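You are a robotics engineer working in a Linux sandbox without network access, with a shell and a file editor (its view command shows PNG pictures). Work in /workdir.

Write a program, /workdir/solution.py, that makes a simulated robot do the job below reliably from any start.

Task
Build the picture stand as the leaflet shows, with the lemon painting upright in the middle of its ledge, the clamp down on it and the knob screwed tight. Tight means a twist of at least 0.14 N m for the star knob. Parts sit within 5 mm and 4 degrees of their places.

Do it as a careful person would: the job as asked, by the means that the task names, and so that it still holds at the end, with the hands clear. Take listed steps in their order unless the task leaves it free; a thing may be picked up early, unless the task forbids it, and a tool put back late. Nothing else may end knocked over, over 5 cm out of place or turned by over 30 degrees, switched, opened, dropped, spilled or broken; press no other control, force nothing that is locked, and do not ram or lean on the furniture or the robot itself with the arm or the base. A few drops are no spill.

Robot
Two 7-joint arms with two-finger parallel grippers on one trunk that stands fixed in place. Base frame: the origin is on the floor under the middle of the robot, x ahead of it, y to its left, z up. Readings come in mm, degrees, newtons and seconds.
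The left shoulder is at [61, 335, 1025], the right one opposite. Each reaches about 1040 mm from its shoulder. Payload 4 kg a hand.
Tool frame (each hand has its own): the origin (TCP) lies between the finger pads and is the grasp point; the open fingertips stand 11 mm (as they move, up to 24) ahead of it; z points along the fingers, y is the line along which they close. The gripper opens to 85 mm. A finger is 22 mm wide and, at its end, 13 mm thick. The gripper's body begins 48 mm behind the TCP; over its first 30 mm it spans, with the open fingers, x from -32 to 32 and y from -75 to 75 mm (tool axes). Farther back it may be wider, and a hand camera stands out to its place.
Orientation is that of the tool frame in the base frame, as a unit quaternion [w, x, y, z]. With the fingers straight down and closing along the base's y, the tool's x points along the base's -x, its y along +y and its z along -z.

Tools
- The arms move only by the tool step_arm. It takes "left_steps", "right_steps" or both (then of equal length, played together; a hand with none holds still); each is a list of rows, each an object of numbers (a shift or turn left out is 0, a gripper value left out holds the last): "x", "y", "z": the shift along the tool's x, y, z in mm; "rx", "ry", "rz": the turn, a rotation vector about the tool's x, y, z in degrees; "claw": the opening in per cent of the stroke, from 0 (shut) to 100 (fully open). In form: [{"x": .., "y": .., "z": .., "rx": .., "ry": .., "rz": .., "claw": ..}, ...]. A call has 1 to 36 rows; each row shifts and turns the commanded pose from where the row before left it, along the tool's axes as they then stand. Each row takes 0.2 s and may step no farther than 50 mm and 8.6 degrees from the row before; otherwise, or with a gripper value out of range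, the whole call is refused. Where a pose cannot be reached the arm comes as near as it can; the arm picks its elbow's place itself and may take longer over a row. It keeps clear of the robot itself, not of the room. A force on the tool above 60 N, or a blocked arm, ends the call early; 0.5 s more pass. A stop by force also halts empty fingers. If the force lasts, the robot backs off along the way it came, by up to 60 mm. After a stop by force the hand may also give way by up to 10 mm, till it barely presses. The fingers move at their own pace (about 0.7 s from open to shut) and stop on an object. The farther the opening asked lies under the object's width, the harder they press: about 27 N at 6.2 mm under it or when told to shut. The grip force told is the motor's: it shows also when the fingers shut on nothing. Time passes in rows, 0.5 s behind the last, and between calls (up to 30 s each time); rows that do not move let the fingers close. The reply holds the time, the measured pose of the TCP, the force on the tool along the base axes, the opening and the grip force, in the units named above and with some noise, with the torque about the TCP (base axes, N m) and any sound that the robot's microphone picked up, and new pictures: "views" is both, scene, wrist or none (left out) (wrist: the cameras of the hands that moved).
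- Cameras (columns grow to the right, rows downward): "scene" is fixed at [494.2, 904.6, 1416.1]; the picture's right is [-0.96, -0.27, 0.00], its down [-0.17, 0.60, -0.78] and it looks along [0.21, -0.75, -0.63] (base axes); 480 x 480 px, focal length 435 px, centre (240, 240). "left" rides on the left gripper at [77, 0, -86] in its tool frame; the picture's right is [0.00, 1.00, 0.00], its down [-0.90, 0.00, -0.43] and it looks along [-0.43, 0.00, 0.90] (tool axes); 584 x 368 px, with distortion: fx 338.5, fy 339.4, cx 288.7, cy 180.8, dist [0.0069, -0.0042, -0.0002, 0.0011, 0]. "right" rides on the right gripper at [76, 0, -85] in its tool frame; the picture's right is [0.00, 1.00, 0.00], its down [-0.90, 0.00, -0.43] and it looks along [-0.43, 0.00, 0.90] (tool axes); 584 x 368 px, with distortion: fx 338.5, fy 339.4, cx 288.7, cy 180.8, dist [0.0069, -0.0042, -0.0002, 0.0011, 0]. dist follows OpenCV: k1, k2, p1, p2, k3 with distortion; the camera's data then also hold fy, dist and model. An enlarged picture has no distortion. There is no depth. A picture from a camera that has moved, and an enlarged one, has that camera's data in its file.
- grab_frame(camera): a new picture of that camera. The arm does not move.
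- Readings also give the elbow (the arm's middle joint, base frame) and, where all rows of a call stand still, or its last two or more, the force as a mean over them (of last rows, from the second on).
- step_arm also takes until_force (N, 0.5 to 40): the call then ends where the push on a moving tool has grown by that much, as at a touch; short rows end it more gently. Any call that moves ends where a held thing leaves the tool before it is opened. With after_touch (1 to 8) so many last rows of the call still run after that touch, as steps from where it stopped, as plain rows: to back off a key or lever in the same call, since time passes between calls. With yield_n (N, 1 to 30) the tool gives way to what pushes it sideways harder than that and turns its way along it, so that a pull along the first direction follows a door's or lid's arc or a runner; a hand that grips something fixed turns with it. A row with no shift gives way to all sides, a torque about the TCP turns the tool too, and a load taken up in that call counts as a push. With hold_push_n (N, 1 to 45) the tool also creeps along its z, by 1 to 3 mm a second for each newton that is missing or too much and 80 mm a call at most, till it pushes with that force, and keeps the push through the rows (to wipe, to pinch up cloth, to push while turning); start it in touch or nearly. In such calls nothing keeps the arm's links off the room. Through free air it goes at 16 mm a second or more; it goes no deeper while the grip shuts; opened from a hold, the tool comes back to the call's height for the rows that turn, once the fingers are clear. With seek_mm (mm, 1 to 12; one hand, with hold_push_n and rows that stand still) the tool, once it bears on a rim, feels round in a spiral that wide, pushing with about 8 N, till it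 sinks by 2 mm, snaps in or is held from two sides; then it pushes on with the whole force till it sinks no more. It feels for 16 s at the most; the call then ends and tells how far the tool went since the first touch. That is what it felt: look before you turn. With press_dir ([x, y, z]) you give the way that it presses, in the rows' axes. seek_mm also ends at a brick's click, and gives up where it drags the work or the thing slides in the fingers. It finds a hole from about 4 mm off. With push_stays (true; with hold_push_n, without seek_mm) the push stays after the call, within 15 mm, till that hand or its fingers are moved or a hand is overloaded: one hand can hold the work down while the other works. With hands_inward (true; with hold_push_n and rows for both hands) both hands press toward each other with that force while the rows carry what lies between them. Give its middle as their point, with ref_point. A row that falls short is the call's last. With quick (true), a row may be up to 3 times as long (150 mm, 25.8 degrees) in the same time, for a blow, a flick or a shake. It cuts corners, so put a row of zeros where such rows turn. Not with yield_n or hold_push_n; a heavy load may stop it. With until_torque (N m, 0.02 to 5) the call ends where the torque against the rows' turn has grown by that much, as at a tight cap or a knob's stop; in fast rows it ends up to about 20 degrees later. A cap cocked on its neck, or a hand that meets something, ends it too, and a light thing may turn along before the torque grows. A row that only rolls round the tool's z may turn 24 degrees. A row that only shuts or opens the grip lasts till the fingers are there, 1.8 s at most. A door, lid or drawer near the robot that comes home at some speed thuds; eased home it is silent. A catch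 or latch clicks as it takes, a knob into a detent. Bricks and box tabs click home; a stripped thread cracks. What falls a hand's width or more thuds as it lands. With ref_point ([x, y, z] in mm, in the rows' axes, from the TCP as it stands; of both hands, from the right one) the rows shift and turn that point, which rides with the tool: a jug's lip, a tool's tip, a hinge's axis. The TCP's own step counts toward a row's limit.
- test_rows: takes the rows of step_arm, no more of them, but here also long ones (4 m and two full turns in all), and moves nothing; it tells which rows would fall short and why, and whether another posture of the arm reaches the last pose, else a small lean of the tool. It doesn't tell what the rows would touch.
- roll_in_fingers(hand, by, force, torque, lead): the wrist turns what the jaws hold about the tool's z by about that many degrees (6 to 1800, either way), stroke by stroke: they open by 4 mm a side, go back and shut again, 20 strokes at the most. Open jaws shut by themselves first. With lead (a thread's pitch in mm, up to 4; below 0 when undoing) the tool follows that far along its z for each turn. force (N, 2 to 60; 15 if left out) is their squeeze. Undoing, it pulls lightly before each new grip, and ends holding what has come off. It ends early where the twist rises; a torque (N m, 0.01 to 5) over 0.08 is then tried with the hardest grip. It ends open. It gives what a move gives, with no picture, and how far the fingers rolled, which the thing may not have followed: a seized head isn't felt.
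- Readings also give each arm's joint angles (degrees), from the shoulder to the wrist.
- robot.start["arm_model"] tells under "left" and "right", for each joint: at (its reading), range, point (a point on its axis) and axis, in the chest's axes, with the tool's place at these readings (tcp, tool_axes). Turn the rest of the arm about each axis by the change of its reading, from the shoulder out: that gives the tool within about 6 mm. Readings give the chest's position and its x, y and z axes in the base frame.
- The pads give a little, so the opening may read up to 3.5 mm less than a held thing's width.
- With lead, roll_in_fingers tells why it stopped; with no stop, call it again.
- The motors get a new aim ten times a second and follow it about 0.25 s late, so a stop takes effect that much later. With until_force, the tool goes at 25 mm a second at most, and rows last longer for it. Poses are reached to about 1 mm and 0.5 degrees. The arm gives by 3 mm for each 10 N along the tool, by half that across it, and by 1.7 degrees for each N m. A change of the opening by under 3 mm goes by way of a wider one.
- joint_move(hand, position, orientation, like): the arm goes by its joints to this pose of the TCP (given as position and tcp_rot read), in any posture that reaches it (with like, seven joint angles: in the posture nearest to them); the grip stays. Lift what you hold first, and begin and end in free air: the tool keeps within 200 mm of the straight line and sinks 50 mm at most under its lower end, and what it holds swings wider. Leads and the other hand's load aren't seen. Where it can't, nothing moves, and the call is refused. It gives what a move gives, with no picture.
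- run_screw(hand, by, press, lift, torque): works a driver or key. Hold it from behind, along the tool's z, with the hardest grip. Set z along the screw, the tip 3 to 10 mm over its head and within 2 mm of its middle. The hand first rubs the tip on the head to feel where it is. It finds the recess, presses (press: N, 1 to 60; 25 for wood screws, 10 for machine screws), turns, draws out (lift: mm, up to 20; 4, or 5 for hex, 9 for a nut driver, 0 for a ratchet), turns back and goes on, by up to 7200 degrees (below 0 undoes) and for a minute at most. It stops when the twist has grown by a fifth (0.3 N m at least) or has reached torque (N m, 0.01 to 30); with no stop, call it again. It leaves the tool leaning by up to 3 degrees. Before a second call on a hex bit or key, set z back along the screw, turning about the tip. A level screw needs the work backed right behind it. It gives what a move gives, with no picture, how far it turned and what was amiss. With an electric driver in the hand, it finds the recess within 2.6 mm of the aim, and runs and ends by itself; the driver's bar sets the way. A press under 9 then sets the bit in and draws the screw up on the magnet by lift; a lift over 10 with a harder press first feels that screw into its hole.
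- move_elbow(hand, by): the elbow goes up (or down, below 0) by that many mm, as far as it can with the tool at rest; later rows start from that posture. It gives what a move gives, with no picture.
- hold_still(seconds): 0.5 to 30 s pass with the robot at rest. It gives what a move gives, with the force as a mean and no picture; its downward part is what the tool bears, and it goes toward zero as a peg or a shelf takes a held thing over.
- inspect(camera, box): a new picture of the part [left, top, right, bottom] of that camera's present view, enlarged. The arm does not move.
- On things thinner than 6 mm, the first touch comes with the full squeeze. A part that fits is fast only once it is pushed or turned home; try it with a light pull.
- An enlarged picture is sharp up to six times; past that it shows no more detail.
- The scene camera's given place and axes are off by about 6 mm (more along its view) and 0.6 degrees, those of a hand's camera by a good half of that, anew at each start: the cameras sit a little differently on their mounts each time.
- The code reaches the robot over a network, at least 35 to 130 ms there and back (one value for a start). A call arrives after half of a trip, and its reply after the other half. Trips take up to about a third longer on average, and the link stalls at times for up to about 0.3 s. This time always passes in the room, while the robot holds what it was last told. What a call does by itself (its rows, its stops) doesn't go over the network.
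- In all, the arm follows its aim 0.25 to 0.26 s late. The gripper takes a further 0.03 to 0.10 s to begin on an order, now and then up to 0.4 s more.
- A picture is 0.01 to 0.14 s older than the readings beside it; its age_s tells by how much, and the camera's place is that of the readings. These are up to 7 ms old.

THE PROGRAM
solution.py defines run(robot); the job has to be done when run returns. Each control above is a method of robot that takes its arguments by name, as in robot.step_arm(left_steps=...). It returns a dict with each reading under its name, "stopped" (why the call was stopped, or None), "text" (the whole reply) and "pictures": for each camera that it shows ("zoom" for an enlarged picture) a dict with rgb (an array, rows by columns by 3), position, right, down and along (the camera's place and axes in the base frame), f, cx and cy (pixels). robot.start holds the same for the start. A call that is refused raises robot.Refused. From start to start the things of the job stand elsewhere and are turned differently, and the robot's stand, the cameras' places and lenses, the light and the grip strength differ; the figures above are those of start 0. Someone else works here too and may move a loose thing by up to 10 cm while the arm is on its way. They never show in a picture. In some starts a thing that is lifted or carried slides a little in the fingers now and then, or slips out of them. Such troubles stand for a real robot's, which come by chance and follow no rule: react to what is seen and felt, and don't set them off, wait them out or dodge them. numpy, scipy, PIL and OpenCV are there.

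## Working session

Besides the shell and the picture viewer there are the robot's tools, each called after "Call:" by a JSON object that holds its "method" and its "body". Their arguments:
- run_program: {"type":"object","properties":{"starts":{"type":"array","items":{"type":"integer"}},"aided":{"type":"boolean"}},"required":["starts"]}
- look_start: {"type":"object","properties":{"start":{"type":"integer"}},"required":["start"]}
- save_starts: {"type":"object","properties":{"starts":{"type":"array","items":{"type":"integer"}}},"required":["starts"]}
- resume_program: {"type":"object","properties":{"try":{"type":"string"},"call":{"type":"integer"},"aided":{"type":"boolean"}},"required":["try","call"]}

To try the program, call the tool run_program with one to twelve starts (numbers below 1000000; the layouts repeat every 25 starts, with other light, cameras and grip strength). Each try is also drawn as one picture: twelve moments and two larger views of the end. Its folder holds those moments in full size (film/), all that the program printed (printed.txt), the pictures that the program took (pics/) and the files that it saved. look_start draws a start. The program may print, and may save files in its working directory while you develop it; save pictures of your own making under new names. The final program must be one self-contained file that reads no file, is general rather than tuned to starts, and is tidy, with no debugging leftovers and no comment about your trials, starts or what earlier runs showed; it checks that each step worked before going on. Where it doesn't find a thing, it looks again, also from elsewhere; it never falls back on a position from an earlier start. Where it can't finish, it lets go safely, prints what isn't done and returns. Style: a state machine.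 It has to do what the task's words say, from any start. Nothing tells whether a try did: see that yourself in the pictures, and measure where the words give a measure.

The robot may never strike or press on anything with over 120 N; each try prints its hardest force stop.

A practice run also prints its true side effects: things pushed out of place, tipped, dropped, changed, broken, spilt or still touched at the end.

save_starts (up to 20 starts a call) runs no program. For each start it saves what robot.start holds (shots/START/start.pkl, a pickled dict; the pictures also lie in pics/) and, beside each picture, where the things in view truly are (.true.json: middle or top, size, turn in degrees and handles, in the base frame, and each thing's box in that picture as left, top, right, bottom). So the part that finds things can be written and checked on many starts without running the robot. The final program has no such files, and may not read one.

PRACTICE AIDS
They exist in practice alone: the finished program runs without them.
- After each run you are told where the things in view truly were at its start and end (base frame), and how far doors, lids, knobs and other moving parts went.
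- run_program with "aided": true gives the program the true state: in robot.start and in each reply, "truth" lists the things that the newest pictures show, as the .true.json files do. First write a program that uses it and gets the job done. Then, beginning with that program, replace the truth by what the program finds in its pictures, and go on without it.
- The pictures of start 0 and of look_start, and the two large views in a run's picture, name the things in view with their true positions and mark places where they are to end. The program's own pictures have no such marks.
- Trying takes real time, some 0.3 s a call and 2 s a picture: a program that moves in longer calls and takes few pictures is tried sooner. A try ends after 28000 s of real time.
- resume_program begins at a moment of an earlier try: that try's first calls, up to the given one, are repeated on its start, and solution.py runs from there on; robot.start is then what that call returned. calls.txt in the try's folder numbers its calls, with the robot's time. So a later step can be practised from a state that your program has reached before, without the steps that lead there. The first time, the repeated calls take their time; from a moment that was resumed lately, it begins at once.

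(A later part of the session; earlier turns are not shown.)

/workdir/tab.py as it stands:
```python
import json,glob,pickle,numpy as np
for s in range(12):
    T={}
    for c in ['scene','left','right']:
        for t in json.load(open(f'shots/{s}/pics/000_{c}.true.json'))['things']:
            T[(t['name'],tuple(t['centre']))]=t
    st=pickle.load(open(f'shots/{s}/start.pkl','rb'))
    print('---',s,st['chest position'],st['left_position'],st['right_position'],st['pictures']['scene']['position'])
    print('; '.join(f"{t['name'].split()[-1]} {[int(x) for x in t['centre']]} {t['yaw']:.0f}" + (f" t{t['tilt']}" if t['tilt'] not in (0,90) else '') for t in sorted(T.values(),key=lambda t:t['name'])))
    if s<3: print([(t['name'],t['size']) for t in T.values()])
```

```bash
cd /workdir/dev; cat o_*.py y_dev.py off.py; cat /tmp/st.py; cat /tmp/t15.py; cat /tmp/t13.py; cd ..; python3 tab.py
```

```text
# -------------------------------------------------------- the state machine

PATIENCE = 14


class Builder:
    """Each state does one step of the job, checks it and returns the next state."""

    def __init__(self, robot):
        self.cell = Cell(robot)
        self.parts = self.cell.parts
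        self.eyes, self.planner = Eyes(self.cell), Planner(self.cell)
        self.hands = Hands(self.cell, self.eyes)
        self.site = self.plan = None
        self.awkward, self.troubles = [], []

    def work(self, state):
        while state:
            dev_state(self, state)  # DEV
            try:
                state = state()
            except Trouble as trouble:
                print(f"Trouble: {trouble}")
                self.troubles.append(trouble)
                state = self.recover if len(self.troubles) < PATIENCE else self.give_up

    def survey(self):
        pictures = self.eyes.survey(float(bool(self.troubles)))
        self.eyes.learn_room(pictures)
        self.eyes.find(pictures)
        return self.search

    def search(self):
        """Looks for what is missing: round where it was, then all over the table."""
        eyes, room = self.eyes, self.cell.room
        room.clutter = max(room.clutter, 60.0 * bool(eyes.missing()))
        for part in eyes.missing():
            if part.pose is None and part.last_seen is not None:
                pictures = eyes.look_about(part.last_seen)
                eyes.review(pictures)
                eyes.find(pictures, part.last_seen)
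        for variety in (0.5, 1.0, 1.0):
            if eyes.missing():
                pictures = eyes.survey(variety)
                eyes.review(pictures)
                for part in eyes.missing():
                    part.upset = True
                eyes.find(pictures)
        if any(part.name != "block" for part in eyes.missing()):
            print("Cannot find the " + " and the ".join(part.name for part in eyes.missing()))
            return self.give_up
        room.clutter = 0.0
        if self.plan and self.plan.arm.load:
            return self.choose_way
        return self.choose_site if self.site is None else self.choose_move

    def choose_site(self):
        self.site, self.awkward = self.planner.choose_site()
        return self.choose_move

    def choose_move(self):
        base, planner = self.parts["base"], self.planner
        part = next((self.parts[name] for name in ORDER if not self.parts[name].fitted), None)
        if part is None:
            return self.finish if close_to(self.cell.drawn, np.eye(4), 45.0, 27.5) else self.push_back
        if self.awkward:
            plan = planner.relay(self.awkward[-1], self.site)
        elif part.name == "mast" and not close_to(base.pose, self.site, 10.0, 4.0):
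            plan = planner.move(base, base.pose, [(way_down(self.site), 0.0)])
        else:
            plan = planner.fitting(part, part.pose) or planner.relay(part, base.pose)
        if plan is None:
            print(f"No way to go on with the {part.name}")
            return self.give_up
        self.plan = plan
        return self.draw_near if plan.purpose == "draw" else self.take

    def draw_near(self):
        self.hands.draw_near(self.plan)
        return self.choose_move

    def take(self):
        self.hands.take(self.plan)
        return self.carry

    def choose_way(self):
        plan = self.plan
        ways = self.planner.ways_in(plan.part) if plan.fits else [(plan.way, 0.0)]
        return self.carry if self.planner.onward(plan, ways) else self.put_back

    def carry(self):
        self.hands.bring(self.plan)
        if not self.plan.fits:
            return self.set_down
        return self.start_thread if self.plan.part.name == "knob" else self.insert

    def set_down(self):
        self.hands.set_down(self.plan)
        if self.plan.part in self.awkward:
            self.awkward.remove(self.plan.part)
        return self.search

    def put_back(self):
        self.hands.put_back(self.plan)
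        return self.search

    def insert(self):
        self.hands.insert(self.plan)
        self.hands.let_go(self.plan)
        if not self.hands.seated(self.plan.part):
            print("NOT SEATED")
        return self.choose_move

    def start_thread(self):
        self.hands.start_thread(self.plan)
        return self.tighten

    def tighten(self):
        self.hands.tighten(self.plan)
        return self.choose_move

    def push_back(self):
        plan = self.planner.pushing_back(self.parts["rest"])
        if plan is None:
            print("Cannot push the painting's rest back to its place")
            return self.finish
        self.plan = plan
        self.hands.push_back(plan)
        return self.choose_move

    def recover(self):
        if self.cell.arms[0].table_colour is None:
            return self.survey
        trouble, plan = self.troubles[-1], self.plan
        if plan:
            self.hands.back_out(plan)
        if isinstance(trouble, StandMoved):
            self.cell.lose(self.parts["base"])
        if plan and plan.arm.load and isinstance(trouble, BadHold):
            return self.put_back
        return self.search

    def finish(self):
        for arm in self.cell.arms:
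            self.cell.park(arm)
        return None

    def give_up(self):
        print("GIVE UP")
        return None




import pickle,time,os,copyreg
np.set_printoptions(precision=2,suppress=True,linewidth=190)
class Logged:
    """dev: counts calls and logs them"""
    def __init__(s,robot,n=0): s.r=robot; s.start=robot.start; s.Refused=robot.Refused; s.n=n; s.last=None; s.verbose=False
    def __getattr__(s,m):
        def f(**k):
            try: out=getattr(s.r,m)(**k); s.n+=1
            except s.Refused as e: print(f'   [{s.n} {m}] REFUSED',e); raise
            if 't' in out: s.last=out
            if out.get('stopped') and 'as much as was asked' not in out['stopped']: print(f'   [{s.n} {m}] STOP',out['stopped'])
            for key in out:
                if 'sound' in key or 'heard' in key: print(f'   [{s.n}]',key,out[key])
            if s.verbose: print(out['text'])
            return out
        return f
def as_module():
    import sys,types
    m=types.ModuleType(__name__); m.__dict__.update(globals()); sys.modules[__name__]=m
def dump(obj,rig,name):
    as_module()
    r=rig.robot; rig.robot=None; pics=rig.readings.pop('pictures',None)
    pickle.dump((obj,r.n),open(f'{name}_{r.n}.pkl','wb')); rig.robot=r
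def draw(pic,items,name):
    im=np.ascontiguousarray(cv2.resize(pic.rgb,None,fx=2,fy=2,interpolation=cv2.INTER_CUBIC))
    for shape,T,hid in items:
        pts=visible_edges(shape,T,pic,Boxes.join([pic.blockers,hid]))[0]
        for u,v in pic.project(apply(T,pts))[0]: cv2.circle(im,(int((u*2+.5)*4),int((v*2+.5)*4)),5,(0,255,0),-1,cv2.LINE_AA,2)
    cv2.imwrite(name+'.jpg',im[...,::-1])
def v6(T): return np.r_[T[:3,3],rotvec(T[:3,:3])]
DRAW=True
def dev_state(b,state):
    r=b.cell.rig.robot; p=b.plan
    print(f'[{r.n}] t={b.cell.rig.readings["t"]:.0f} cpu={time.process_time():.0f} {state.__name__}',*( [p.part.name,p.arm.name,f'cost {p.cost:.0f} w {p.width:.0f} grasp',p.grasp[:3,3].round(),p.grasp[:3,2].round(1),'fits' if p.fits else p.way[-1][:2,3].round()] if state.__name__ in('take','draw_near') else []),flush=True)
    grips={n:q.grips for n,q in b.parts.items()}
    for q in b.parts.values(): q.grips=None
    dump((b,state.__name__),b.cell.rig,'s_'+state.__name__)
    for n,q in b.parts.items(): q.grips=grips[n]
def dev_measure(e,bodies,pictures,arm):
    base=e.parts['base']; beam=bodies[base].pose@BEAM; n=e.cell.rig.robot.n
    out=[f'base {bodies[base].support:.2f} {(v6(inv(base.pose)@bodies[base].pose)[[0,1,5]]).round(1)}']
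    for p,b in bodies.items():
        if p is base: continue
        if arm and p is arm.load: out.append(f'HELD {p.name} {b.seen:.0f} {b.support:.2f} {b.weakest:.2f} d{v6(inv(arm.pose)@b.pose@inv(p.hold)).round(1)} at{v6(inv(beam@p.seat)@b.pose).round(1)}')
        elif p is list(bodies)[-1-bool(arm)] or b.seen>25 and b.support<0.4: out.append(f'{p.name} {b.seen:.0f} {b.support:.2f} {b.weakest:.2f} {v6(inv(beam@p.seat)@b.pose).round(1)}')
    print(f'    [{n}]','; '.join(out).replace('  ',' '))
    if DRAW:
        for i,pic in enumerate(pictures):
            draw(pic,[(b.shape,b.pose,Boxes.join([c.shape.boxes.at(c.pose) for c in bodies.values() if c is not b])) for b in bodies.values()],f'm{n}_{i}')
def dev_confirm(e,part,body,pictures):
    n=e.cell.rig.robot.n
    print(f"    [{n}] confirm", part.name, round(body.seen), round(body.support, 2), round(body.weakest, 2), v6(inv(part.pose) @ body.pose).round(1))
    if DRAW and not borne_out(body) and body.seen>25:
        for i,pic in enumerate(pictures): draw(pic,[(part.shape,body.pose,e.cell.things(part))],f'c{n}_{part.name.replace(" ","")}_{i}')
def load_state(path,robot=None):
    as_module()
    (b,name),n=pickle.load(open(path,'rb'))
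    fresh=make_parts()
    for k,q in b.parts.items():
        for a in ('grips','shape','rests','layings','twins','lookalikes','seat','entry'): setattr(q,a,getattr(fresh[k],a))
    if not hasattr(b.cell,'drawn'): b.cell.drawn=np.eye(4)
    if robot: b.cell.rig.robot=Logged(robot,n)
    return b,name
def run(robot):
    global PATIENCE
    PATIENCE=int(open('/workdir/dev/PATIENCE').read())
    if robot.start['t']>0:
        b,name=load_state(open('/workdir/dev/RESUME').read().strip(),robot); b.troubles=[t for t in b.troubles[-1:] if name=='recover']; b.cell.rig.readings.update(robot.start)
    else: b,name=Builder(Logged(robot)),'survey'
    b.work(getattr(b,name))
import pickle,time,sys,glob
def load_code(*parts):
    src=''.join(open(f).read() for p in parts for f in sorted(glob.glob(f'/workdir/dev/{p}_*.py')))
    return src
class FakeRobot:
    class Refused(Exception): pass
    def __init__(s,start): s.start=start
def load_survey(path):
    D=pickle.load(open(path,'rb')); c=Cell(FakeRobot(D['start']))
    pics=[Picture(l['data'],c.rig.arms[l['h']],l['position'],Boxes(**l['blockers'])) for l in D['log']]
    return c,pics
def tile(ims,cols,out='/tmp/m.png',scale=1.0):
    h=max(i.shape[0] for i in ims);w=max(i.shape[1] for i in ims)
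    ims=[np.pad(i,((0,h-i.shape[0]),(0,w-i.shape[1]),(0,0))) for i in ims];ims+=[ims[0]*0]*(-len(ims)%cols)
    M=np.concatenate([np.concatenate(ims[i:i+cols],1) for i in range(0,len(ims),cols)])[...,::-1]
    cv2.imwrite(out,cv2.resize(M,None,fx=scale,fy=scale,interpolation=cv2.INTER_AREA))
def teleport(c):
    def travel(arm,q):
        T=arm.kin.forward(q)[0][0]; x,y,z,w=Rotation.from_matrix(T[:3,:3]).as_quat()
        c.rig.readings.update({arm.name+'_position':T[:3,3],arm.name+'_tcp_rot':[w,x,y,z],arm.name+'_joint angles':q}); arm.aim=T
    c.travel=travel
def true_poses(things,table=740):
    out={};LIE=turn(EX,-90)
    for t in things:
        n=t['name'].split()[-1];x,y,z=t['centre'];F=frame((x,y,table),rot(EZ,t['yaw']))
        if n=='post': n='right post' if 'right post' not in out else 'left post'; out[n]=F@shift(0,-90.5,8)@LIE
        elif n=='mast': out[n]=F@shift(0,-145,7)@LIE
        elif n=='ledge': out[n]=F@shift(y=13.7)
        elif n=='clamp': out[n]=F@shift(0,-23,16.4)@LIE
        elif n=='painting': out[n]=F@shift(z=6); out['rest']=F
        elif n in('base','rail','knob','block'): out[n]=F
    return out
def layout(s):
    import json
    T={}
    for c in ['scene','left','right']:
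        for t in json.load(open(f'/workdir/shots/{s}/pics/000_{c}.true.json'))['things']: T[(t['name'],tuple(t['centre']))]=t
    P=true_poses(sorted(T.values(),key=lambda t:t['centre'][1]))
    if 'block' not in P: P['block']=frame({3:(745,-395,740),5:(695,-295,740)}[s],rot(EZ,-90))
    return P
def surveyed(s):
    import os
    c,pics=load_survey(f'/workdir/runs/009_start{s}/log.pkl'); f=f'/tmp/mounts9_{s}.pkl'
    if not os.path.exists(f): calibrate(c.arms,pics); pickle.dump([a.mount for a in c.arms],open(f,'wb'))
    for a,m in zip(c.arms,pickle.load(open(f,'rb'))): a.mount=m
    return c,pics
def known(s):
    import os
    c=Cell(FakeRobot(pickle.load(open(f'/workdir/shots/{s}/start.pkl','rb')))); f=f'/tmp/room9_{s}.pkl'
    if not os.path.exists(f):
        d,pics=surveyed(s)
        for a in d.arms: a.table_colour=table_colour([p for p in pics if p.arm is a],740)
        survey_room(d.room,pics); pickle.dump(vars(d.room),open(f,'wb'))
    vars(c.room).update(pickle.load(open(f,'rb'))); c.room.clutter=0
    for n,T in layout(s).items(): c.parts[n].pose=T
    c.parts['block'].pose=frame((c.room.front+209,c.room.wall+280,740)); c.parts['knob'].pose=c.parts['knob'].pose@turn(EZ,30)
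    return c
# load a pickled state offline
exec(open('/workdir/dev/off.py').read()); exec(load_code(*'abcdefghijklmnop')); exec(open('/workdir/dev/y_dev.py').read())
import pickle
class U(pickle.Unpickler):
    def find_class(s,m,n):
        if n in globals() and not m.startswith(('numpy','scipy','builtins','functools')): return globals()[n]
        return super().find_class(m,n)
def state(path):
    (b,name),n=U(open(path,'rb')).load(); fresh=make_parts()
    for k,q in b.parts.items():
        for a in ('grips','shape','rests','layings','twins','lookalikes','seat','entry'): setattr(q,a,getattr(fresh[k],a))
    return b
from collections import Counter
def desc(grip,gs): return dict(Counter(tuple(int(v) for v in np.round(grip.poses[g][:3,2]*10))+(int(np.sign(np.round(grip.poses[g][2,0],2))),) for g in gs))
def why(b,name):
    c=b.cell; pl=b.planner; p=b.parts[name]
    for arm in c.arms:
        sp=Space(arm.kin,c.obstacles(p),TRUNK)
        for grip in p.grips:
            al=np.arange(len(grip.cost))
            take=Choices(sp,grip.poses,grip.width,takings(p,p.pose),al,grip.width+14); put=Choices(sp,grip.poses,grip.width,[(partial(putting,w),0) for w,_ in pl.ways_in(p)],al,grip.width+14)
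            both=np.intersect1d(take.grasp,put.grasp)
            print(arm.name,grip.width,len(al),'\n take',desc(grip,set(take.grasp)),'\n put',desc(grip,set(put.grasp)),'\n both',desc(grip,both))
            if len(both): print(' tracks put',desc(grip,put.tracks(both)),'take',desc(grip,take.tracks(both)))
exec(open('/tmp/st.py').read())
import glob,re
for d in sys.argv[1:]:
  for f in sorted(glob.glob(d+'/s_carry_*.pkl'),key=lambda f:int(re.findall(r'\d+',f)[-1])):
    b=state(f); p=b.plan; arm=p.arm; q=p.put_track[0]; t=time.time()
    way=b.cell.way_to(arm,q)
    if way is None: print(f,'none'); continue
    Q=np.concatenate([np.linspace(a,c,20) for a,c in zip([arm.joints]+way,way)]); P=arm.kin.forward(Q)[0][:,:3,3]
    print(f.split('/')[-1],p.part.name,arm.name,'dq',(q-arm.joints).round(),len(way),'len',np.linalg.norm(np.diff(P,axis=0),axis=1).sum().round(),'direct',np.linalg.norm(P[0]-P[-1]).round(),'min',P.min(0).round(),'max',P.max(0).round(),round(time.time()-t,1))
exec(open('/workdir/dev/off.py').read()); exec(load_code(*'abcdefghijkl'))
np.set_printoptions(precision=0,suppress=True,linewidth=190)
for s in map(int,sys.argv[1:]):
    c=known(s); P=c.parts; pl=Planner(c); t=time.time()
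    site,awk=pl.choose_site(); out=[f'{time.time()-t:.0f}s']
    def relay(p):
        t0=time.time(); q=pl.relay(p,site)
        if q is None: out.append(f'[{p.name} NO RELAY]'); return False
        if q.purpose=='draw':
            d=inv(p.pose)@q.way[-1]; c.drawn=c.drawn@d; P['rest'].pose=q.way[-1]@inv(IN_REST)
            ang=difference(q.take_path[5]@inv(q.grasp),p.pose)[1]
            out.append(f'[DRAW {q.arm.name[0]}{q.cost:.0f} tip {ang:.0f} by {q.way[-1][:2,3]-p.pose[:2,3]} {heading(d):.0f} grasp {q.grasp[:3,3]} {time.time()-t0:.0f}s]'); p.pose=q.way[-1]; return True
        p.pose=q.way[-1]; out.append(f'[{p.name}->{q.arm.name[0]}{q.cost:.0f} {p.pose[:2,3]}]'); return True
    for p in awk: relay(p)
    q=pl.move(P['base'],P['base'].pose,[(way_down(site),0)]); out.append('base '+('----' if q is None else f'{q.arm.name[0]}{q.cost:.0f}'))
    P['base'].pose=site
    for n in ORDER:
        p=P[n]
        for k in range(3):
            q=pl.fitting(p,p.pose)
            if q or not relay(p): break
        out.append(f'{n[:5]} '+('----' if q is None else f'{q.arm.name[0]}{q.cost:.0f}'))
        p.pose=site@BEAM@p.seat; p.fitted=True
    if not close_to(c.drawn,np.eye(4),46,27.5):
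        q=pl.pushing_back(P['rest']); out.append('PUSH '+('----' if q is None else f'{q.arm.name[0]}{q.cost:.0f} left {difference(q.way[-1],P["rest"].pose@inv(c.drawn))}'))
    print('==',s,site[:2,3],round(heading(site)),*out,round(time.time()-t),flush=True)
--- 0 [0.2, -0.0, 1024.8] [439.5, 135.3, 1105.4] [429.0, -165.3, 1073.9] [ 494.2  904.6 1416.1]
clamp [712, -145, 769] 10; ledge [595, -270, 758] -88; block [695, -295, 749] -90; painting [870, -208, 826] -115; mast [672, 232, 747] -92; post [661, 292, 748] -95; post [606, 347, 748] -92; base [713, 56, 766] -11; knob [601, -101, 761] 94; rail [642, 502, 749] -27
[('stand base', [272.0, 205.0, 52.0]), ('long mast', [28.0, 14.0, 290.0]), ('side post', [20.0, 16.0, 181.0]), ('side post', [20.0, 16.0, 181.0]), ('canvas ledge', [220.0, 61.0, 36.0]), ('top rail', [220.0, 28.0, 18.0]), ('lemon painting', [200.0, 17.0, 160.0]), ('canvas clamp', [50.0, 62.0, 59.0]), ('star knob', [27.0, 30.0, 43.0]), ('knob block', [60.0, 60.0, 19.0])]
--- 1 [-0.1, 0.1, 1024.8] [444.1, 118.7, 1037.8] [477.7, -259.3, 1007.9] [ 348.2  820.2 1471. ]
clamp [695, -134, 769] -34; ledge [596, -228, 758] -84; block [695, -245, 749] -90; painting [828, -186, 826] -87; mast [695, 286, 747] -85; rest [828, -186, 751] -87; post [640, 341, 748] -88; post [637, 435, 748] -101; base [690, 91, 766] -26; knob [713, -346, 761] 102; rail [638, 534, 749] -4
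[('stand base', [272.0, 205.0, 52.0]), ('long mast', [28.0, 14.0, 290.0]), ('side post', [20.0, 16.0, 181.0]), ('side post', [20.0, 16.0, 181.0]), ('canvas ledge', [220.0, 61.0, 36.0]), ('top rail', [220.0, 28.0, 18.0]), ('lemon painting', [200.0, 17.0, 160.0]), ('canvas clamp', [50.0, 62.0, 59.0]), ('star knob', [27.0, 30.0, 43.0]), ('knob block', [60.0, 60.0, 19.0]), ('painting rest', [120.0, 70.0, 22.0])]
--- 2 [-0.0, -0.2, 1024.8] [522.4, 149.5, 1035.5] [433.3, -153.0, 1071.7] [  76.8  955.4 1671.8]
clamp [903, -125, 769] -107; ledge [545, -230, 758] 91; block [695, -245, 749] -90; painting [795, -235, 826] -88; mast [671, 261, 747] -92; post [708, 357, 748] -88; post [629, 416, 748] -86; base [672, 65, 766] 166; knob [685, -161, 761] -3; rail [653, 488, 749] -3
[('stand base', [272.0, 205.0, 52.0]), ('long mast', [28.0, 14.0, 290.0]), ('side post', [20.0, 16.0, 181.0]), ('side post', [20.0, 16.0, 181.0]), ('canvas ledge', [220.0, 61.0, 36.0]), ('top rail', [220.0, 28.0, 18.0]), ('lemon painting', [200.0, 17.0, 160.0]), ('canvas clamp', [50.0, 62.0, 59.0]), ('star knob', [27.0, 30.0, 43.0]), ('knob block', [60.0, 60.0, 19.0])]
--- 3 [0.0, 0.2, 1024.8] [373.4, 47.0, 1032.7] [427.0, -336.5, 1073.3] [ 334.2  399.6 1708.3]
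clamp [724, -273, 769] -95; ledge [607, -433, 758] 99; painting [952, -272, 826] -85; mast [702, 117, 747] -82; post [660, 188, 748] -96; post [662, 245, 748] -97; base [693, -74, 766] -167; knob [575, -243, 761] -48; rail [808, 357, 749] 154
--- 4 [0.1, 0.1, 1024.9] [514.0, 176.1, 1040.4] [502.9, -205.1, 1022.2] [ 379.6  849.8 1562.7]
clamp [708, -125, 769] -50; ledge [581, -263, 758] -94; block [695, -245, 749] -90; painting [880, -168, 826] -92; mast [649, 295, 747] -93; post [592, 350, 748] -94; post [638, 396, 748] -91; base [636, 96, 766] -99; knob [621, -104, 761] 137; rail [680, 544, 749] -71
--- 5 [0.0, 0.1, 1024.6] [517.3, 167.1, 1040.6] [417.4, -193.5, 1089.4] [ 134.4  927.7 1655.8]
clamp [822, -14, 769] -82; ledge [575, -283, 758] 91; painting [907, -229, 826] -57; mast [676, 203, 747] -90; post [670, 248, 748] -89; post [663, 293, 748] -90; base [657, 0, 766] -90; knob [523, -64, 761] 6; rail [712, 391, 749] -154
--- 6 [-0.0, 0.1, 1024.6] [438.0, 140.3, 1089.7] [488.6, -237.9, 1002.7] [-175.  1129.6 1967.7]
clamp [743, -130, 769] -154; ledge [627, -272, 758] -97; block [745, -245, 749] -90; painting [897, -216, 826] -78; mast [711, 275, 747] -97; post [670, 354, 748] -87; post [703, 394, 748] -90; base [738, 118, 766] 0; knob [723, -349, 761] 115; rail [708, 488, 749] -24
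--- 7 [-0.1, -0.1, 1024.6] [431.4, 159.2, 1082.4] [438.7, -137.4, 1045.6] [ 396.2  934.6 1472.3]
clamp [675, -68, 769] 164; ledge [572, -116, 758] -90; block [695, -195, 749] -90; painting [840, -158, 826] -123; mast [719, 322, 747] -95; post [662, 382, 748] -92; post [736, 471, 748] -122; base [727, 139, 766] -175; knob [727, -292, 761] 158; rail [808, 595, 749] 6
--- 8 [0.0, 0.0, 1024.8] [419.4, 188.2, 1092.9] [422.5, -181.6, 1083.3] [ 450.5  593.  1688.4]
clamp [635, -382, 769] -116; ledge [533, -236, 758] 94; block [695, -295, 749] -90; painting [894, -154, 826] -103; mast [672, 244, 747] -91; post [615, 306, 748] -92; post [620, 380, 748] -89; base [661, 98, 766] -178; knob [619, -176, 761] 124; rail [698, 492, 749] 179
--- 9 [0.1, -0.1, 1024.8] [489.9, 235.3, 1029.4] [494.6, -225.6, 1018.4] [ 568.7  946.9 1464.9]
clamp [779, -335, 769] 171; ledge [598, -170, 758] 93; block [745, -245, 749] -90; painting [883, -190, 826] -59; mast [731, 273, 747] -89; post [674, 339, 748] -104; post [662, 412, 748] -92; base [732, 110, 766] 9; knob [722, -127, 761] -115; rail [720, 538, 749] -48
--- 10 [-0.2, 0.0, 1024.9] [498.9, 215.4, 1023.4] [429.8, -163.6, 1083.1] [ 258.6  774.5 1501.5]
clamp [806, 63, 769] 39; ledge [573, -278, 758] -79; block [695, -295, 749] -90; painting [811, -231, 826] -85; mast [690, 250, 747] -90; post [646, 303, 748] -96; post [640, 353, 748] -88; base [628, 52, 766] -92; knob [588, -129, 761] 154; rail [641, 487, 749] -136
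--- 11 [-0.2, -0.1, 1024.8] [531.6, 112.2, 1025.0] [505.7, -370.9, 1012.1] [ 109.8 1287.7 1955.9]
clamp [813, -440, 769] -46; ledge [573, -370, 758] 111; block [695, -395, 749] -90; painting [841, -236, 826] -82; mast [664, 112, 747] -99; rest [841, -236, 751] -82; post [729, 207, 748] -87; post [672, 287, 748] -65; base [649, -91, 766] -92; knob [688, -313, 761] 151; rail [700, 379, 749] -2
```

```bash
cd /workdir/runs; cut -c1-230 019_start4/printed.txt | head -220
```

```text
[0] t=0 cpu=3 survey
table -0.34219608105823607 0.2508567787628919 [ 0.98 -0.28  2.97 -0.25  0.12 -0.02  3.23  2.63 -6.08 -0.09  0.08  0.09 -0.  ]
    base [0.79]
    painting [0.64]
    ledge [0.84, 0.35]
    mast [0.84, 0.75]
    rail [0.9]
    right post [0.83, 0.79]
    left post [0.79, 0.64]
    clamp [0.66]
    knob [0.7]
    block [0.72]
[32] t=74 cpu=27 search
[32] t=74 cpu=27 choose_site
site [636.  96.] -99 588 []
site [630.  83.] -90 540 []
site [612.  83.] -90 538 []
site [625.  83.] -83 494 []
site [645.  83.] -87 501 []
site [618.  95.] -97 618 []
[32] t=74 cpu=57 choose_move
[32] t=74 cpu=57 take base left cost 4 w 52 grasp [ -2. -28.  39.] [ 0.3 -0.2 -0.9] [625.  83.]
    [35] confirm base 1133 0.83 0.81 [-0.3  0.5 -0.   0.  -0.  -0.1]
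    [37] confirm base 871 0.77 0.74 [-0.1 -0.  -0.   0.  -0.   0. ]
    [39] confirm base 380 0.79 0.78 [-0.2 -0.1 -0.   0.  -0.   0. ]
[43] t=129 cpu=57 carry
[45] t=140 cpu=58 set_down
    [58] confirm base 2949 0.73 0.7 [ 0.3 -0.1 -0.  -0.  -0.   0.1]
[58] t=164 cpu=65 search
[58] t=164 cpu=65 choose_move
[58] t=164 cpu=65 take mast left cost 28 w 28 grasp [  0. -18.  55.] [0. 1. 0.] fits
    [61] confirm mast 306 0.94 0.94 [0.1 0.  0.7 0.  0.1 0. ]
    [63] confirm mast 306 0.93 0.92 [ 0.1  0.   0.4  0.  -0.   0. ]
    [65] confirm mast 271 0.92 0.92 [0.1 0.  0.  0.  0.  0. ]
[69] t=184 cpu=66 carry
    [73] base 0.80 [ 0.5 -0.7 0. ]
   [74] heard thud
   [75 joint_move] STOP stopped (left hand): the held thing left the tool; the commanded pose is now the measured one
Trouble: the left arm was stopped on its way: stopped (left hand): the held thing left the tool; the commanded pose is now the measured one
[75] t=201 cpu=66 recover
[76] t=202 cpu=66 search
    [86] confirm base 862 0.75 0.74 [-0.2  0.  -0.  -0.  -0.  -0.1]
    [86] confirm right post 373 0.82 0.72 [ 0.1 -0.  -0.4 -0.   0.  -0. ]
    [86] confirm left post 316 0.81 0.66 [ 0.   0.  -0.4  0.   0.1 -0. ]
    [86] confirm ledge 0 0.0 0.0 [0. 0. 0. 0. 0. 0.]
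    [86] confirm rail 1157 0.88 0.88 [ 0.  -0.2 -0.  -0.   0.   0. ]
    [86] confirm painting 268 0.78 0.63 [ 1.  -0.2  0.   0.   0.  -0. ]
    [86] confirm clamp 0 0.0 0.0 [0. 0. 0. 0. 0. 0.]
    [86] confirm knob 0 0.0 0.0 [0. 0. 0. 0. 0. 0.]
    [86] confirm block 0 0.0 0.0 [0. 0. 0. 0. 0. 0.]
    mast [0.79, 0.83]
[86] t=221 cpu=69 choose_move
[86] t=221 cpu=69 take mast left cost 77 w 28 grasp [  0. -22.  79.] [0.  1.  0.3] fits
    [89] confirm mast 375 0.94 0.94 [ 0.2  0.   0.2  0.   0.1 -0. ]
    [91] confirm mast 338 0.94 0.94 [ 0.2  0.   0.   0.  -0.   0. ]
    [93] confirm mast 261 0.9 0.9 [-0.4  0.   0.   0.   0.  -0. ]
[96] t=239 cpu=69 carry
    [99] base 0.77 [-0.1 0.3 0.1]
[103] t=257 cpu=70 insert
    [107] base 0.74 [ 0.1 -0.1 -0.1]; HELD mast 705 0.76 0.53 d[-0.7 -0.  2.5 0.1 -9.3 0. ] at[ -0.1 -10.5 57.3 -9.1 -0.1  0.2]
Trouble: the mast has slid in the fingers
[107] t=258 cpu=71 recover
[108] t=261 cpu=71 search
[108] t=261 cpu=71 choose_way
[108] t=261 cpu=71 put_back
[115] t=284 cpu=71 search
    [126] confirm base 0 0.0 0.0 [0. 0. 0. 0. 0. 0.]
    [126] confirm right post 0 0.0 0.0 [0. 0. 0. 0. 0. 0.]
    [126] confirm left post 333 0.67 0.53 [-0.9 -0.  -0.3 -0.   0.3 -0. ]
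    [126] confirm ledge 0 0.0 0.0 [0. 0. 0. 0. 0. 0.]
    [126] confirm rail 1136 0.89 0.88 [-0.3  0.1 -0.  -0.   0.   0. ]
    [126] confirm painting 0 0.0 0.0 [0. 0. 0. 0. 0. 0.]
    [126] confirm clamp 0 0.0 0.0 [0. 0. 0. 0. 0. 0.]
    [126] confirm knob 0 0.0 0.0 [0. 0. 0. 0. 0. 0.]
    [126] confirm block 0 0.0 0.0 [0. 0. 0. 0. 0. 0.]
    mast [0.83, 0.79]
[126] t=305 cpu=74 choose_move
[126] t=305 cpu=74 take mast left cost 74 w 28 grasp [  0. -22.  79.] [0.  1.  0.3] fits
    [129] confirm mast 372 0.94 0.94 [0.1 0.  0.6 0.  0.1 0. ]
    [131] confirm mast 338 0.94 0.94 [-0.  0.  0.  0. -0. -0.]
    [133] confirm mast 262 0.9 0.9 [-0.1  0.   0.   0.   0.   0. ]
[136] t=322 cpu=74 carry
    [139] base 0.78 [ 0.1 -0.1 0.1]
   [142 joint_move] REFUSED it found no way there; nothing moved
[145] t=342 cpu=75 insert
    [149] base 0.74 [ 0.1 0. -0.1]; HELD mast 696 0.81 0.72 d[-2.5 -0.  0.3 0.2 -3.1 0.1] at[-0.1 -2.8 56.7 -3.1 0.1 0.1]
    [153] base 0.74 [-0.1 -0.1 0. ]; HELD mast 698 0.83 0.70 d[ 0.4 0.  0.2 0.2 -0.  0.1] at[ 0.1 -0.1 37. -0.1 0.1 0.3]
    at mast 1.0 False [-1.6  0.2  6.5]
    [160] base 0.79 [-0.2 0.1 0. ]; HELD mast 576 0.82 0.82 d[-0.  0.1 -0.1 0. -0.1 0. ] at[0.1 0.3 0.9 0.1 0. 0. ]
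    [166] base 0.80 [0.2 0.1 0.1]; mast 644 0.75 0.75 [ 0.2 -0.  1. -0.9 0.  0.2]
    seated mast 1.0 0.9
[166] t=364 cpu=77 choose_move
[166] t=364 cpu=78 take right post left cost 21 w 20 grasp [  0. -19. 100.] [0. 1. 0.] fits
    [173] confirm right post 413 0.71 0.68 [ 0.1  0.   0.8 -0.   0.   0. ]
    [175] confirm right post 416 0.74 0.72 [-0.2 -0.   0.1 -0.   0.   0. ]
    [177] confirm right post 282 0.73 0.72 [ 0.2  0.   0.2 -0.  -0.   0. ]
[181] t=393 cpu=79 carry
    [184] base 0.74 [-0.5 -0.2 -0. ]; mast 501 0.82 0.82 [ 0.1 -0.1 1. -0.9 -0.4 0.3]
[188] t=411 cpu=81 insert
    [192] base 0.66 [-0. -0.1 0. ]; mast 998 0.87 0.86 [-0.1 -0.2 1. -1.  0.  0.3]; HELD right post 658 0.68 0.62 d[ 0.8 -0. -0.1 0.1 0.  0.1] at[-0. -0.1 61. -0.1 0.2 -0.1]
    [197] base 0.69 [ 0.2 -0. -0. ]; mast 926 0.86 0.85 [-0.2 -0.2 1. -1.  0.1 0.3]; HELD right post 722 0.65 0.62 d[-0.1 -0. -0.3 0.  0.  0.2] at[-0.8 -0.5 37. -0.1 0.2 0.4]
    at right post 0.8 True [0.5 1.5 1. ]
    [203] base 0.69 [0.2 0.4 0. ]; mast 774 0.86 0.85 [-0.3 -0.2 1. -1.  0.  0.3]; HELD right post 560 0.66 0.45 d[ 0.3 -0.  0.  0.1 0.1 0.2] at[-0.2 -0.3 0.9 0.1 0.2 0.2]
    [209] base 0.71 [-0.2 -0.1 0. ]; right post 679 0.60 0.42 [ 0.5 -0.3 0.6 -0.9 0.1 0.2]
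    seated right post 0.8 0.9
[209] t=440 cpu=90 choose_move
[209] t=440 cpu=91 take left post left cost 51 w 20 grasp [  0. -20. 110.] [0.  1.  0.3] fits
    [214] confirm left post 424 0.72 0.71 [ 1.3  0.   1.   0.  -0.4  0. ]
    [216] confirm left post 330 0.82 0.66 [-0.   0.   0.1 -0.   0.   0. ]
    [218] confirm left post 254 0.7 0.7 [-0.1 -0.  -0.  -0.  -0.  -0. ]
[222] t=465 cpu=92 carry
    [226] base 0.59 [0.2 0.5 0. ]; right post 320 0.75 0.72 [ 0.2 -0.1 0.6 -1.3 -0.4 0.2]
   [227 joint_move] REFUSED it found no way there; nothing moved
[229] t=487 cpu=93 insert
    [233] base 0.54 [ 1.2 0.5 -0.1]; right post 320 0.75 0.72 [-0.1 0.  0.6 -1.8 -0.6 0.2]; HELD left post 707 0.65 0.57 d[ 0.4 -0.1 0. -0.  0.9 0. ] at[-0.7 0.2 60.5 0.9 -0.3 0.1]
    [240] base 0.55 [0. 0. 0.]; right post 323 0.84 0.83 [-0.3 0.2 0.6 -2.2 -0.7 0.2]; HELD left post 791 0.68 0.55 d[-0.2 -0.  0.3 0. -0.1 -0. ] at[ 0.1 -0.6 37.1 -0.3 -0.  0.1]
    at left post 25.7 True [-1.   1.2 -0.5]
    [248] base 0.54 [ 0.1 -0.1 -0. ]; right post 324 0.86 0.85 [-0.5 0.4 0.5 -2.6 -0.8 0.2]; HELD left post 799 0.67 0.53 d[ 0.2 -0. -0.1 0. -0.2 0.2] at[ 0.2 -1.4 34.8 -0.6 0.1 0.1]
    at left post 27.7 True [0.2 0.6 0.6]
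    [256] base 0.55 [ 0. -0.2 0. ]; right post 326 0.88 0.87 [-0.6 0.5 0.5 -2.9 -0.9 0.2]; HELD left post 794 0.67 0.54 d[-0. -0.  0.2 0.1 0.  0. ] at[ 0.2 -1.5 36.9 -0.1 -0.1 0.1]
    at left post -0.4 False [0.9 1.5 4. ]
    [262] base 0.59 [-0.3 0.  0.2]; right post 326 0.89 0.88 [-0.7 0.6 0.5 -3. -0.9 0.2]; HELD left post 544 0.63 0.52 d[ 0.1 -0. -0.3 0.  0.3 0.3] at[-1.1 -0.2 -0.3 0.4 0.5 0.1]
    [268] base 0.66 [-0.6 -0.3 0. ]; left post 794 0.59 0.50 [-0.3 -0.5 -0.9 -0.9 0.1 0.1]
    seated left post 1.1 0.9
[268] t=529 cpu=97 choose_move
[268] t=529 cpu=97 take ledge left cost 11 w 52 grasp [ 0. -9. 38.] [ 0.   0.7 -0.7] fits
    [274] confirm ledge 858 0.67 0.64 [-0.4 -0.1 -0.   0.  -0.  -0.2]
    [276] confirm ledge 665 0.74 0.69 [ 0.1 -0.1 -0.   0.   0.   0.1]
    [278] confirm ledge 421 0.67 0.65 [ 0.1  0.1 -0.   0.   0.   0. ]
[282] t=559 cpu=98 carry
    [285] base 0.68 [ 0.2 -0.5 0.1]; right post 501 0.21 0.12 [-0.6 0.5 0.5 -3.6 -1.  0.2]; left post 322 0.70 0.47 [-0.3 -0.4 -0.9 -0.9 0.1 0.1]
[289] t=583 cpu=106 insert
    [293] base 0.68 [ 0.1 -0.7 0. ]; right post 504 0.22 0.14 [-0.6 0.1 0.5 -3.7 -0.9 0.2]; left post 327 0.70 0.48 [-0.3 -0.3 -0.9 -0.9 0.1 0.1]; HELD ledge 898 0.79 0.68 d[ 0.7 0.  0.4 -0.2 0.1 -0.1] at[ -0.5  0.6 293.2  0.1  0.
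    [298] base 0.69 [-0.1 0.1 -0. ]; right post 504 0.22 0.13 [-0.6 -0.2 0.5 -3.9 -0.9 0.2]; left post 318 0.69 0.48 [-0.3 -0.3 -0.9 -0.9 0.  0.1]; HELD ledge 1064 0.71 0.67 d[0.2 0. 0.5 0. 0.1 0.1] at[ -0.2  4.6 270.8 -1.1 -0.1 -
    at ledge 0.6 False [ 1.6  0.6 -0.5]
    [308] base 0.68 [ 0.  0.3 -0.2]; right post 912 0.34 0.32 [ 0.1 -1.6 0.4 -3.1 0.3 0.2]; left post 454 0.65 0.35 [-0.5 -0.3 -0.9 -0.8 -0.1 0.1]; HELD ledge 1543 0.61 0.60 d[-0.  0.1 0.2 0.1 -0.1 0. ] at[ 0.2 -0.5 0.5 0.2 0.1 0.
    [314] base 0.76 [-0.5 0.4 0.1]; ledge 1762 0.54 0.50 [ 0.6 0.3 0.1 -0.3 0.  0. ]
    seated ledge 0.6 0.3
[314] t=634 cpu=109 choose_move
[314] t=634 cpu=110 take rail left cost 68 w 28 grasp [ 3.  0. 27.] [-0.7  0.  -0.7] fits
    [318] confirm rail 564 0.79 0.77 [-0.2  0.1 -0.  -0.  -0.  -0. ]
    [320] confirm rail 477 0.81 0.8 [-0.3 -0.2 -0.  -0.  -0.   0. ]
    [322] confirm rail 399 0.75 0.73 [-0.   0.2 -0.  -0.  -0.   0. ]
[326] t=657 cpu=110 carry
    [329] base 0.81 [ 0.2 -1.1 -0. ]; ledge 514 0.68 0.64 [ 0.6 0.2 0.1 -0.1 0.1 -0.1]
[331] t=669 cpu=111 insert
    [335] base 0.77 [-0.2 0.3 0. ]; ledge 517 0.71 0.69 [ 0.7 0.1 0.1 0.1 0.1 -0.1]; HELD rail 1259 0.72 0.65 d[-2.3 -0.  1.4 0.  3.  0.5] at[ 0.8  1.1 156.2  0.5 -2.8 -0.2]
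    [341] base 0.79 [-0.1 0.2 -0. ]; ledge 517 0.72 0.70 [ 0.8 0.1 0.1 0.2 0.1 -0.1]; HELD rail 1322 0.71 0.67 d[-0.1 -0.  0.3 0.1 0. -0.1] at[ -0.4  7.7 135.4 -1.5 -0.3  0. ]
    at rail 29.3 False [-0.3  0.4  0.2]
    [351] base 0.76 [-0.1 0.2 -0.1]; ledge 1107 0.73 0.71 [0.5 0.4 0.3 0.3 0.1 0.1]; HELD rail 1545 0.62 0.58 d[-0.  0.  0.1 -0.6 0.1 -0.7] at[-1.9 2.6 29.6 -2.4 0.1 -0.3]
    at rail 18.0 True [-1.2 -1.2  1.1]
    [359] base 0.76 [ 0.1 -0. -0. ]; ledge 1133 0.74 0.73 [0.1 0.6 0.3 0.4 0.1 0.1]; HELD rail 1576 0.65 0.63 d[ 0.3 0. -0. -0.1 -0.9 -0.2] at[-2.9 4.7 27.5 -1.4 0.2 -1.9]
    at rail 12.7 True [-3.4 -0.4  1.2]
    [368] base 0.76 [-1.5 2.3 -1. ]; ledge 1210 0.72 0.70 [ 0.  0.6 0.3 0.4 0.2 -0.1]; HELD rail 1544 0.64 0.62 d[ 1.2 0. -0.5 0.3 -3.2 -0.4] at[-0.9 4.6 22.1 -1.2 2.4 -1.2]
    at rail 18.4 True [-1.4 -0.3  0.5]
    [378] base 0.76 [ 0.1 -0.  0. ]; ledge 1172 0.72 0.69 [-0.1 0.6 0.3 0.4 0.1 -0.2]; HELD rail 1558 0.64 0.57 d[ 0.3 0.  0.4 0. -0.2 -0.3] at[-1.8 3.5 27.7 -1.4 0.1 -2.5]
    at rail 18.4 True [-2.2 -0.6 -0.4]
    [388] base 0.76 [-0.3 0.5 -0.2]; ledge 1194 0.72 0.70 [-0.2 0.8 0.3 0.4 0.2 -0.1]; HELD rail 1556 0.62 0.57 d[ 0.4 0. -0.2 0.3 -1. -0.6] at[-1.9 5.4 25.6 -1. -0.1 -2.3]
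    at rail 26.0 True [-4.4 -0.5 -0.6]
    [396] base 0.79 [-1.  2.9 -0.9]; ledge 1269 0.69 0.69 [-0.2 0.7 0.2 0.5 0.1 -0.3]; HELD rail 1541 0.61 0.58 d[ 0.4 0.1 0.4 0.2 -0.2 -0.3] at[ 0.2 4.2 33.5 -1. -0.6 -2.3]
    at rail 34.5 True [-1.  -1.2 -1.8]
    [406] base 0.80 [-3.3 3.2 -1.3]; ledge 1394 0.69 0.67 [-0.4 0.7 0.2 0.5 0. -0.3]; HELD rail 1761 0.60 0.59 d[-0.3 -0. -0.7 -1.  0. -0.5] at[-4.5 3.1 42.7 -2. -0.5 -3. ]
    at rail 38.9 True [-2.6 -0.6  0.5]
    [415] base 0.80 [-1.1 1.5 -0.6]; ledge 1400 0.68 0.66 [-0.4 0.9 0.3 0.5 0.1 -0.2]; HELD rail 1773 0.56 0.53 d[ 0. -0.  0.4 0.2 0.1 0.5] at[-3.5 5.6 46.1 0. -1.3 -1.4]
    at rail 39.8 True [-2.7 -0.3  0.2]
Trouble: the rail does not go home
[421] t=789 cpu=129 recover
[423] t=797 cpu=129 search
[423] t=797 cpu=129 choose_way
[423] t=797 cpu=129 carry
    [426] base 0.83 [-1.5 2.3 -0.9]; ledge 559 0.69 0.66 [-0.4 0.7 0.2 0.6 0.2 -0.2]
[427] t=801 cpu=130 insert
    [431] base 0.83 [ 0. -0. -0.]; ledge 562 0.74 0.73 [-0.4 0.7 0.1 0.6 0.3 -0.1]; HELD rail 1270 0.70 0.68 d[ 0.5 -0. -0.1 0.8 -0.5 0.7] at[ 0.9 -1.4 158.6  1.  0.3  1.2]
    [435] base 0.83 [ 0.  0.2 -0. ]; ledge 559 0.71 0.69 [-0.4 0.7 0.1 0.7 0.3 -0.1]; HELD rail 1364 0.69 0.66 d[ 0.2 -0. -0.2 0.1 -0.1 0.2] at[ -4.9  7.3 136.2 -0.9 -0.8 -0.1]
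    at rail 31.8 False [-1.4 -1.2  5.1]
    [442] base 0.77 [0.1 0.5 0. ]; ledge 1112 0.72 0.70 [-0.3 0.8 0.3 0.7 0.1 -0.2]; HELD rail 1556 0.60 0.58 d[-0.5 0.  0.5 -0.3 0.2 -0.3] at[-3.  5.3 30.7 -1.6 -1.1 -3.1]
    at rail 17.9 True [-3.5 -0.8  2. ]
    [452] base 0.75 [-1.  1.6 -0.6]; ledge 1176 0.72 0.69 [-0.3 0.8 0.3 0.7 0. -0.1]; HELD rail 1500 0.63 0.60 d[ 0.5 0. -0.3 0.1 -0.8 -0.4] at[-3.6 4.7 24.9 -1.3 -0.1 -2.4]
    at rail 25.3 True [-5.1 -0.3  1.9]
    [462] base 0.76 [-2.5 3.8 -1.3]; ledge 1319 0.70 0.67 [-0.4 0.9 0.3 0.6 0.1 0. ]; HELD rail 1560 0.64 0.62 d[ 0.2 0.  0. -0. -0. -0.2] at[-3.7 5.4 31.9 -1.2 -1.5 -1.6]
    at rail 19.2 True [-1.5  0.   0.6]
    [472] base 0.76 [-2.4 3.2 -1.2]; ledge 1440 0.67 0.65 [-0.4 0.8 0.3 0.6 0. -0.1]; HELD rail 1488 0.70 0.69 d[ 0.5 0. -0.  0.1 -1.3 0.6] at[-3.  3.8 26.8 -0.6 0.1 -2. ]
    at rail 19.2 True [-2.7 -0.5  0.4]
    [480] base 0.76 [-2. 3. -1.]; ledge 1519 0.65 0.62 [-0.5 1.1 0.3 0.6 0. -0. ]; HELD rail 1472 0.70 0.61 d[ 0.2 0.1 -0.1 0.3 -1.2 -0.1] at[-3.6 5.9 25.9 -0.6 -0. -1.8]
    at rail 12.5 True [-1.9 -1.   0.6]
    [489] base 0.70 [-4.1 5.2 -2.4]; ledge 1543 0.24 0.22 [-0.9 -3.4 -1.2 1. -0.6 1.1]; HELD rail 1323 0.63 0.50 d[ 1.2 0.  0. -0.4 -3.9 0.5] at[-2.3 3.9 21.2 -0.7 2.6 -0.7]
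    at rail 19.4 True [-1.9 -2.1  0.6]
    [499] base 0.73 [-3.9 4.5 -1. ]; ledge 1514 0.28 0.26 [-1.3 -4.4 -1.1 1.1 -0.2 1.1]; HELD rail 1437 0.65 0.50 d[ 0.5 0. -0.2 0.1 -0.5 -0.1] at[-4.3 4.8 25.5 -0.4 -0. -2. ]
    at rail 19.7 True [-2.3  0.5  0.6]
    [509] base 0.75 [-3.3 4.3 -1.6]; ledge 1552 0.23 0.19 [-1.3 -4.9 -1.1 1.1 -0.2 1.6]; HELD rail 1401 0.62 0.49 d[ 0.5 -0. -0.1 -0.2 -1.3 0.1] at[-4.2 5.6 24.8 -0.4 0.1 -0.2]
    at rail 20.5 True [-2.2 -0.6  1.9]
Trouble: the rail does not go home
[515] t=919 cpu=145 give_up
GIVE UP
```

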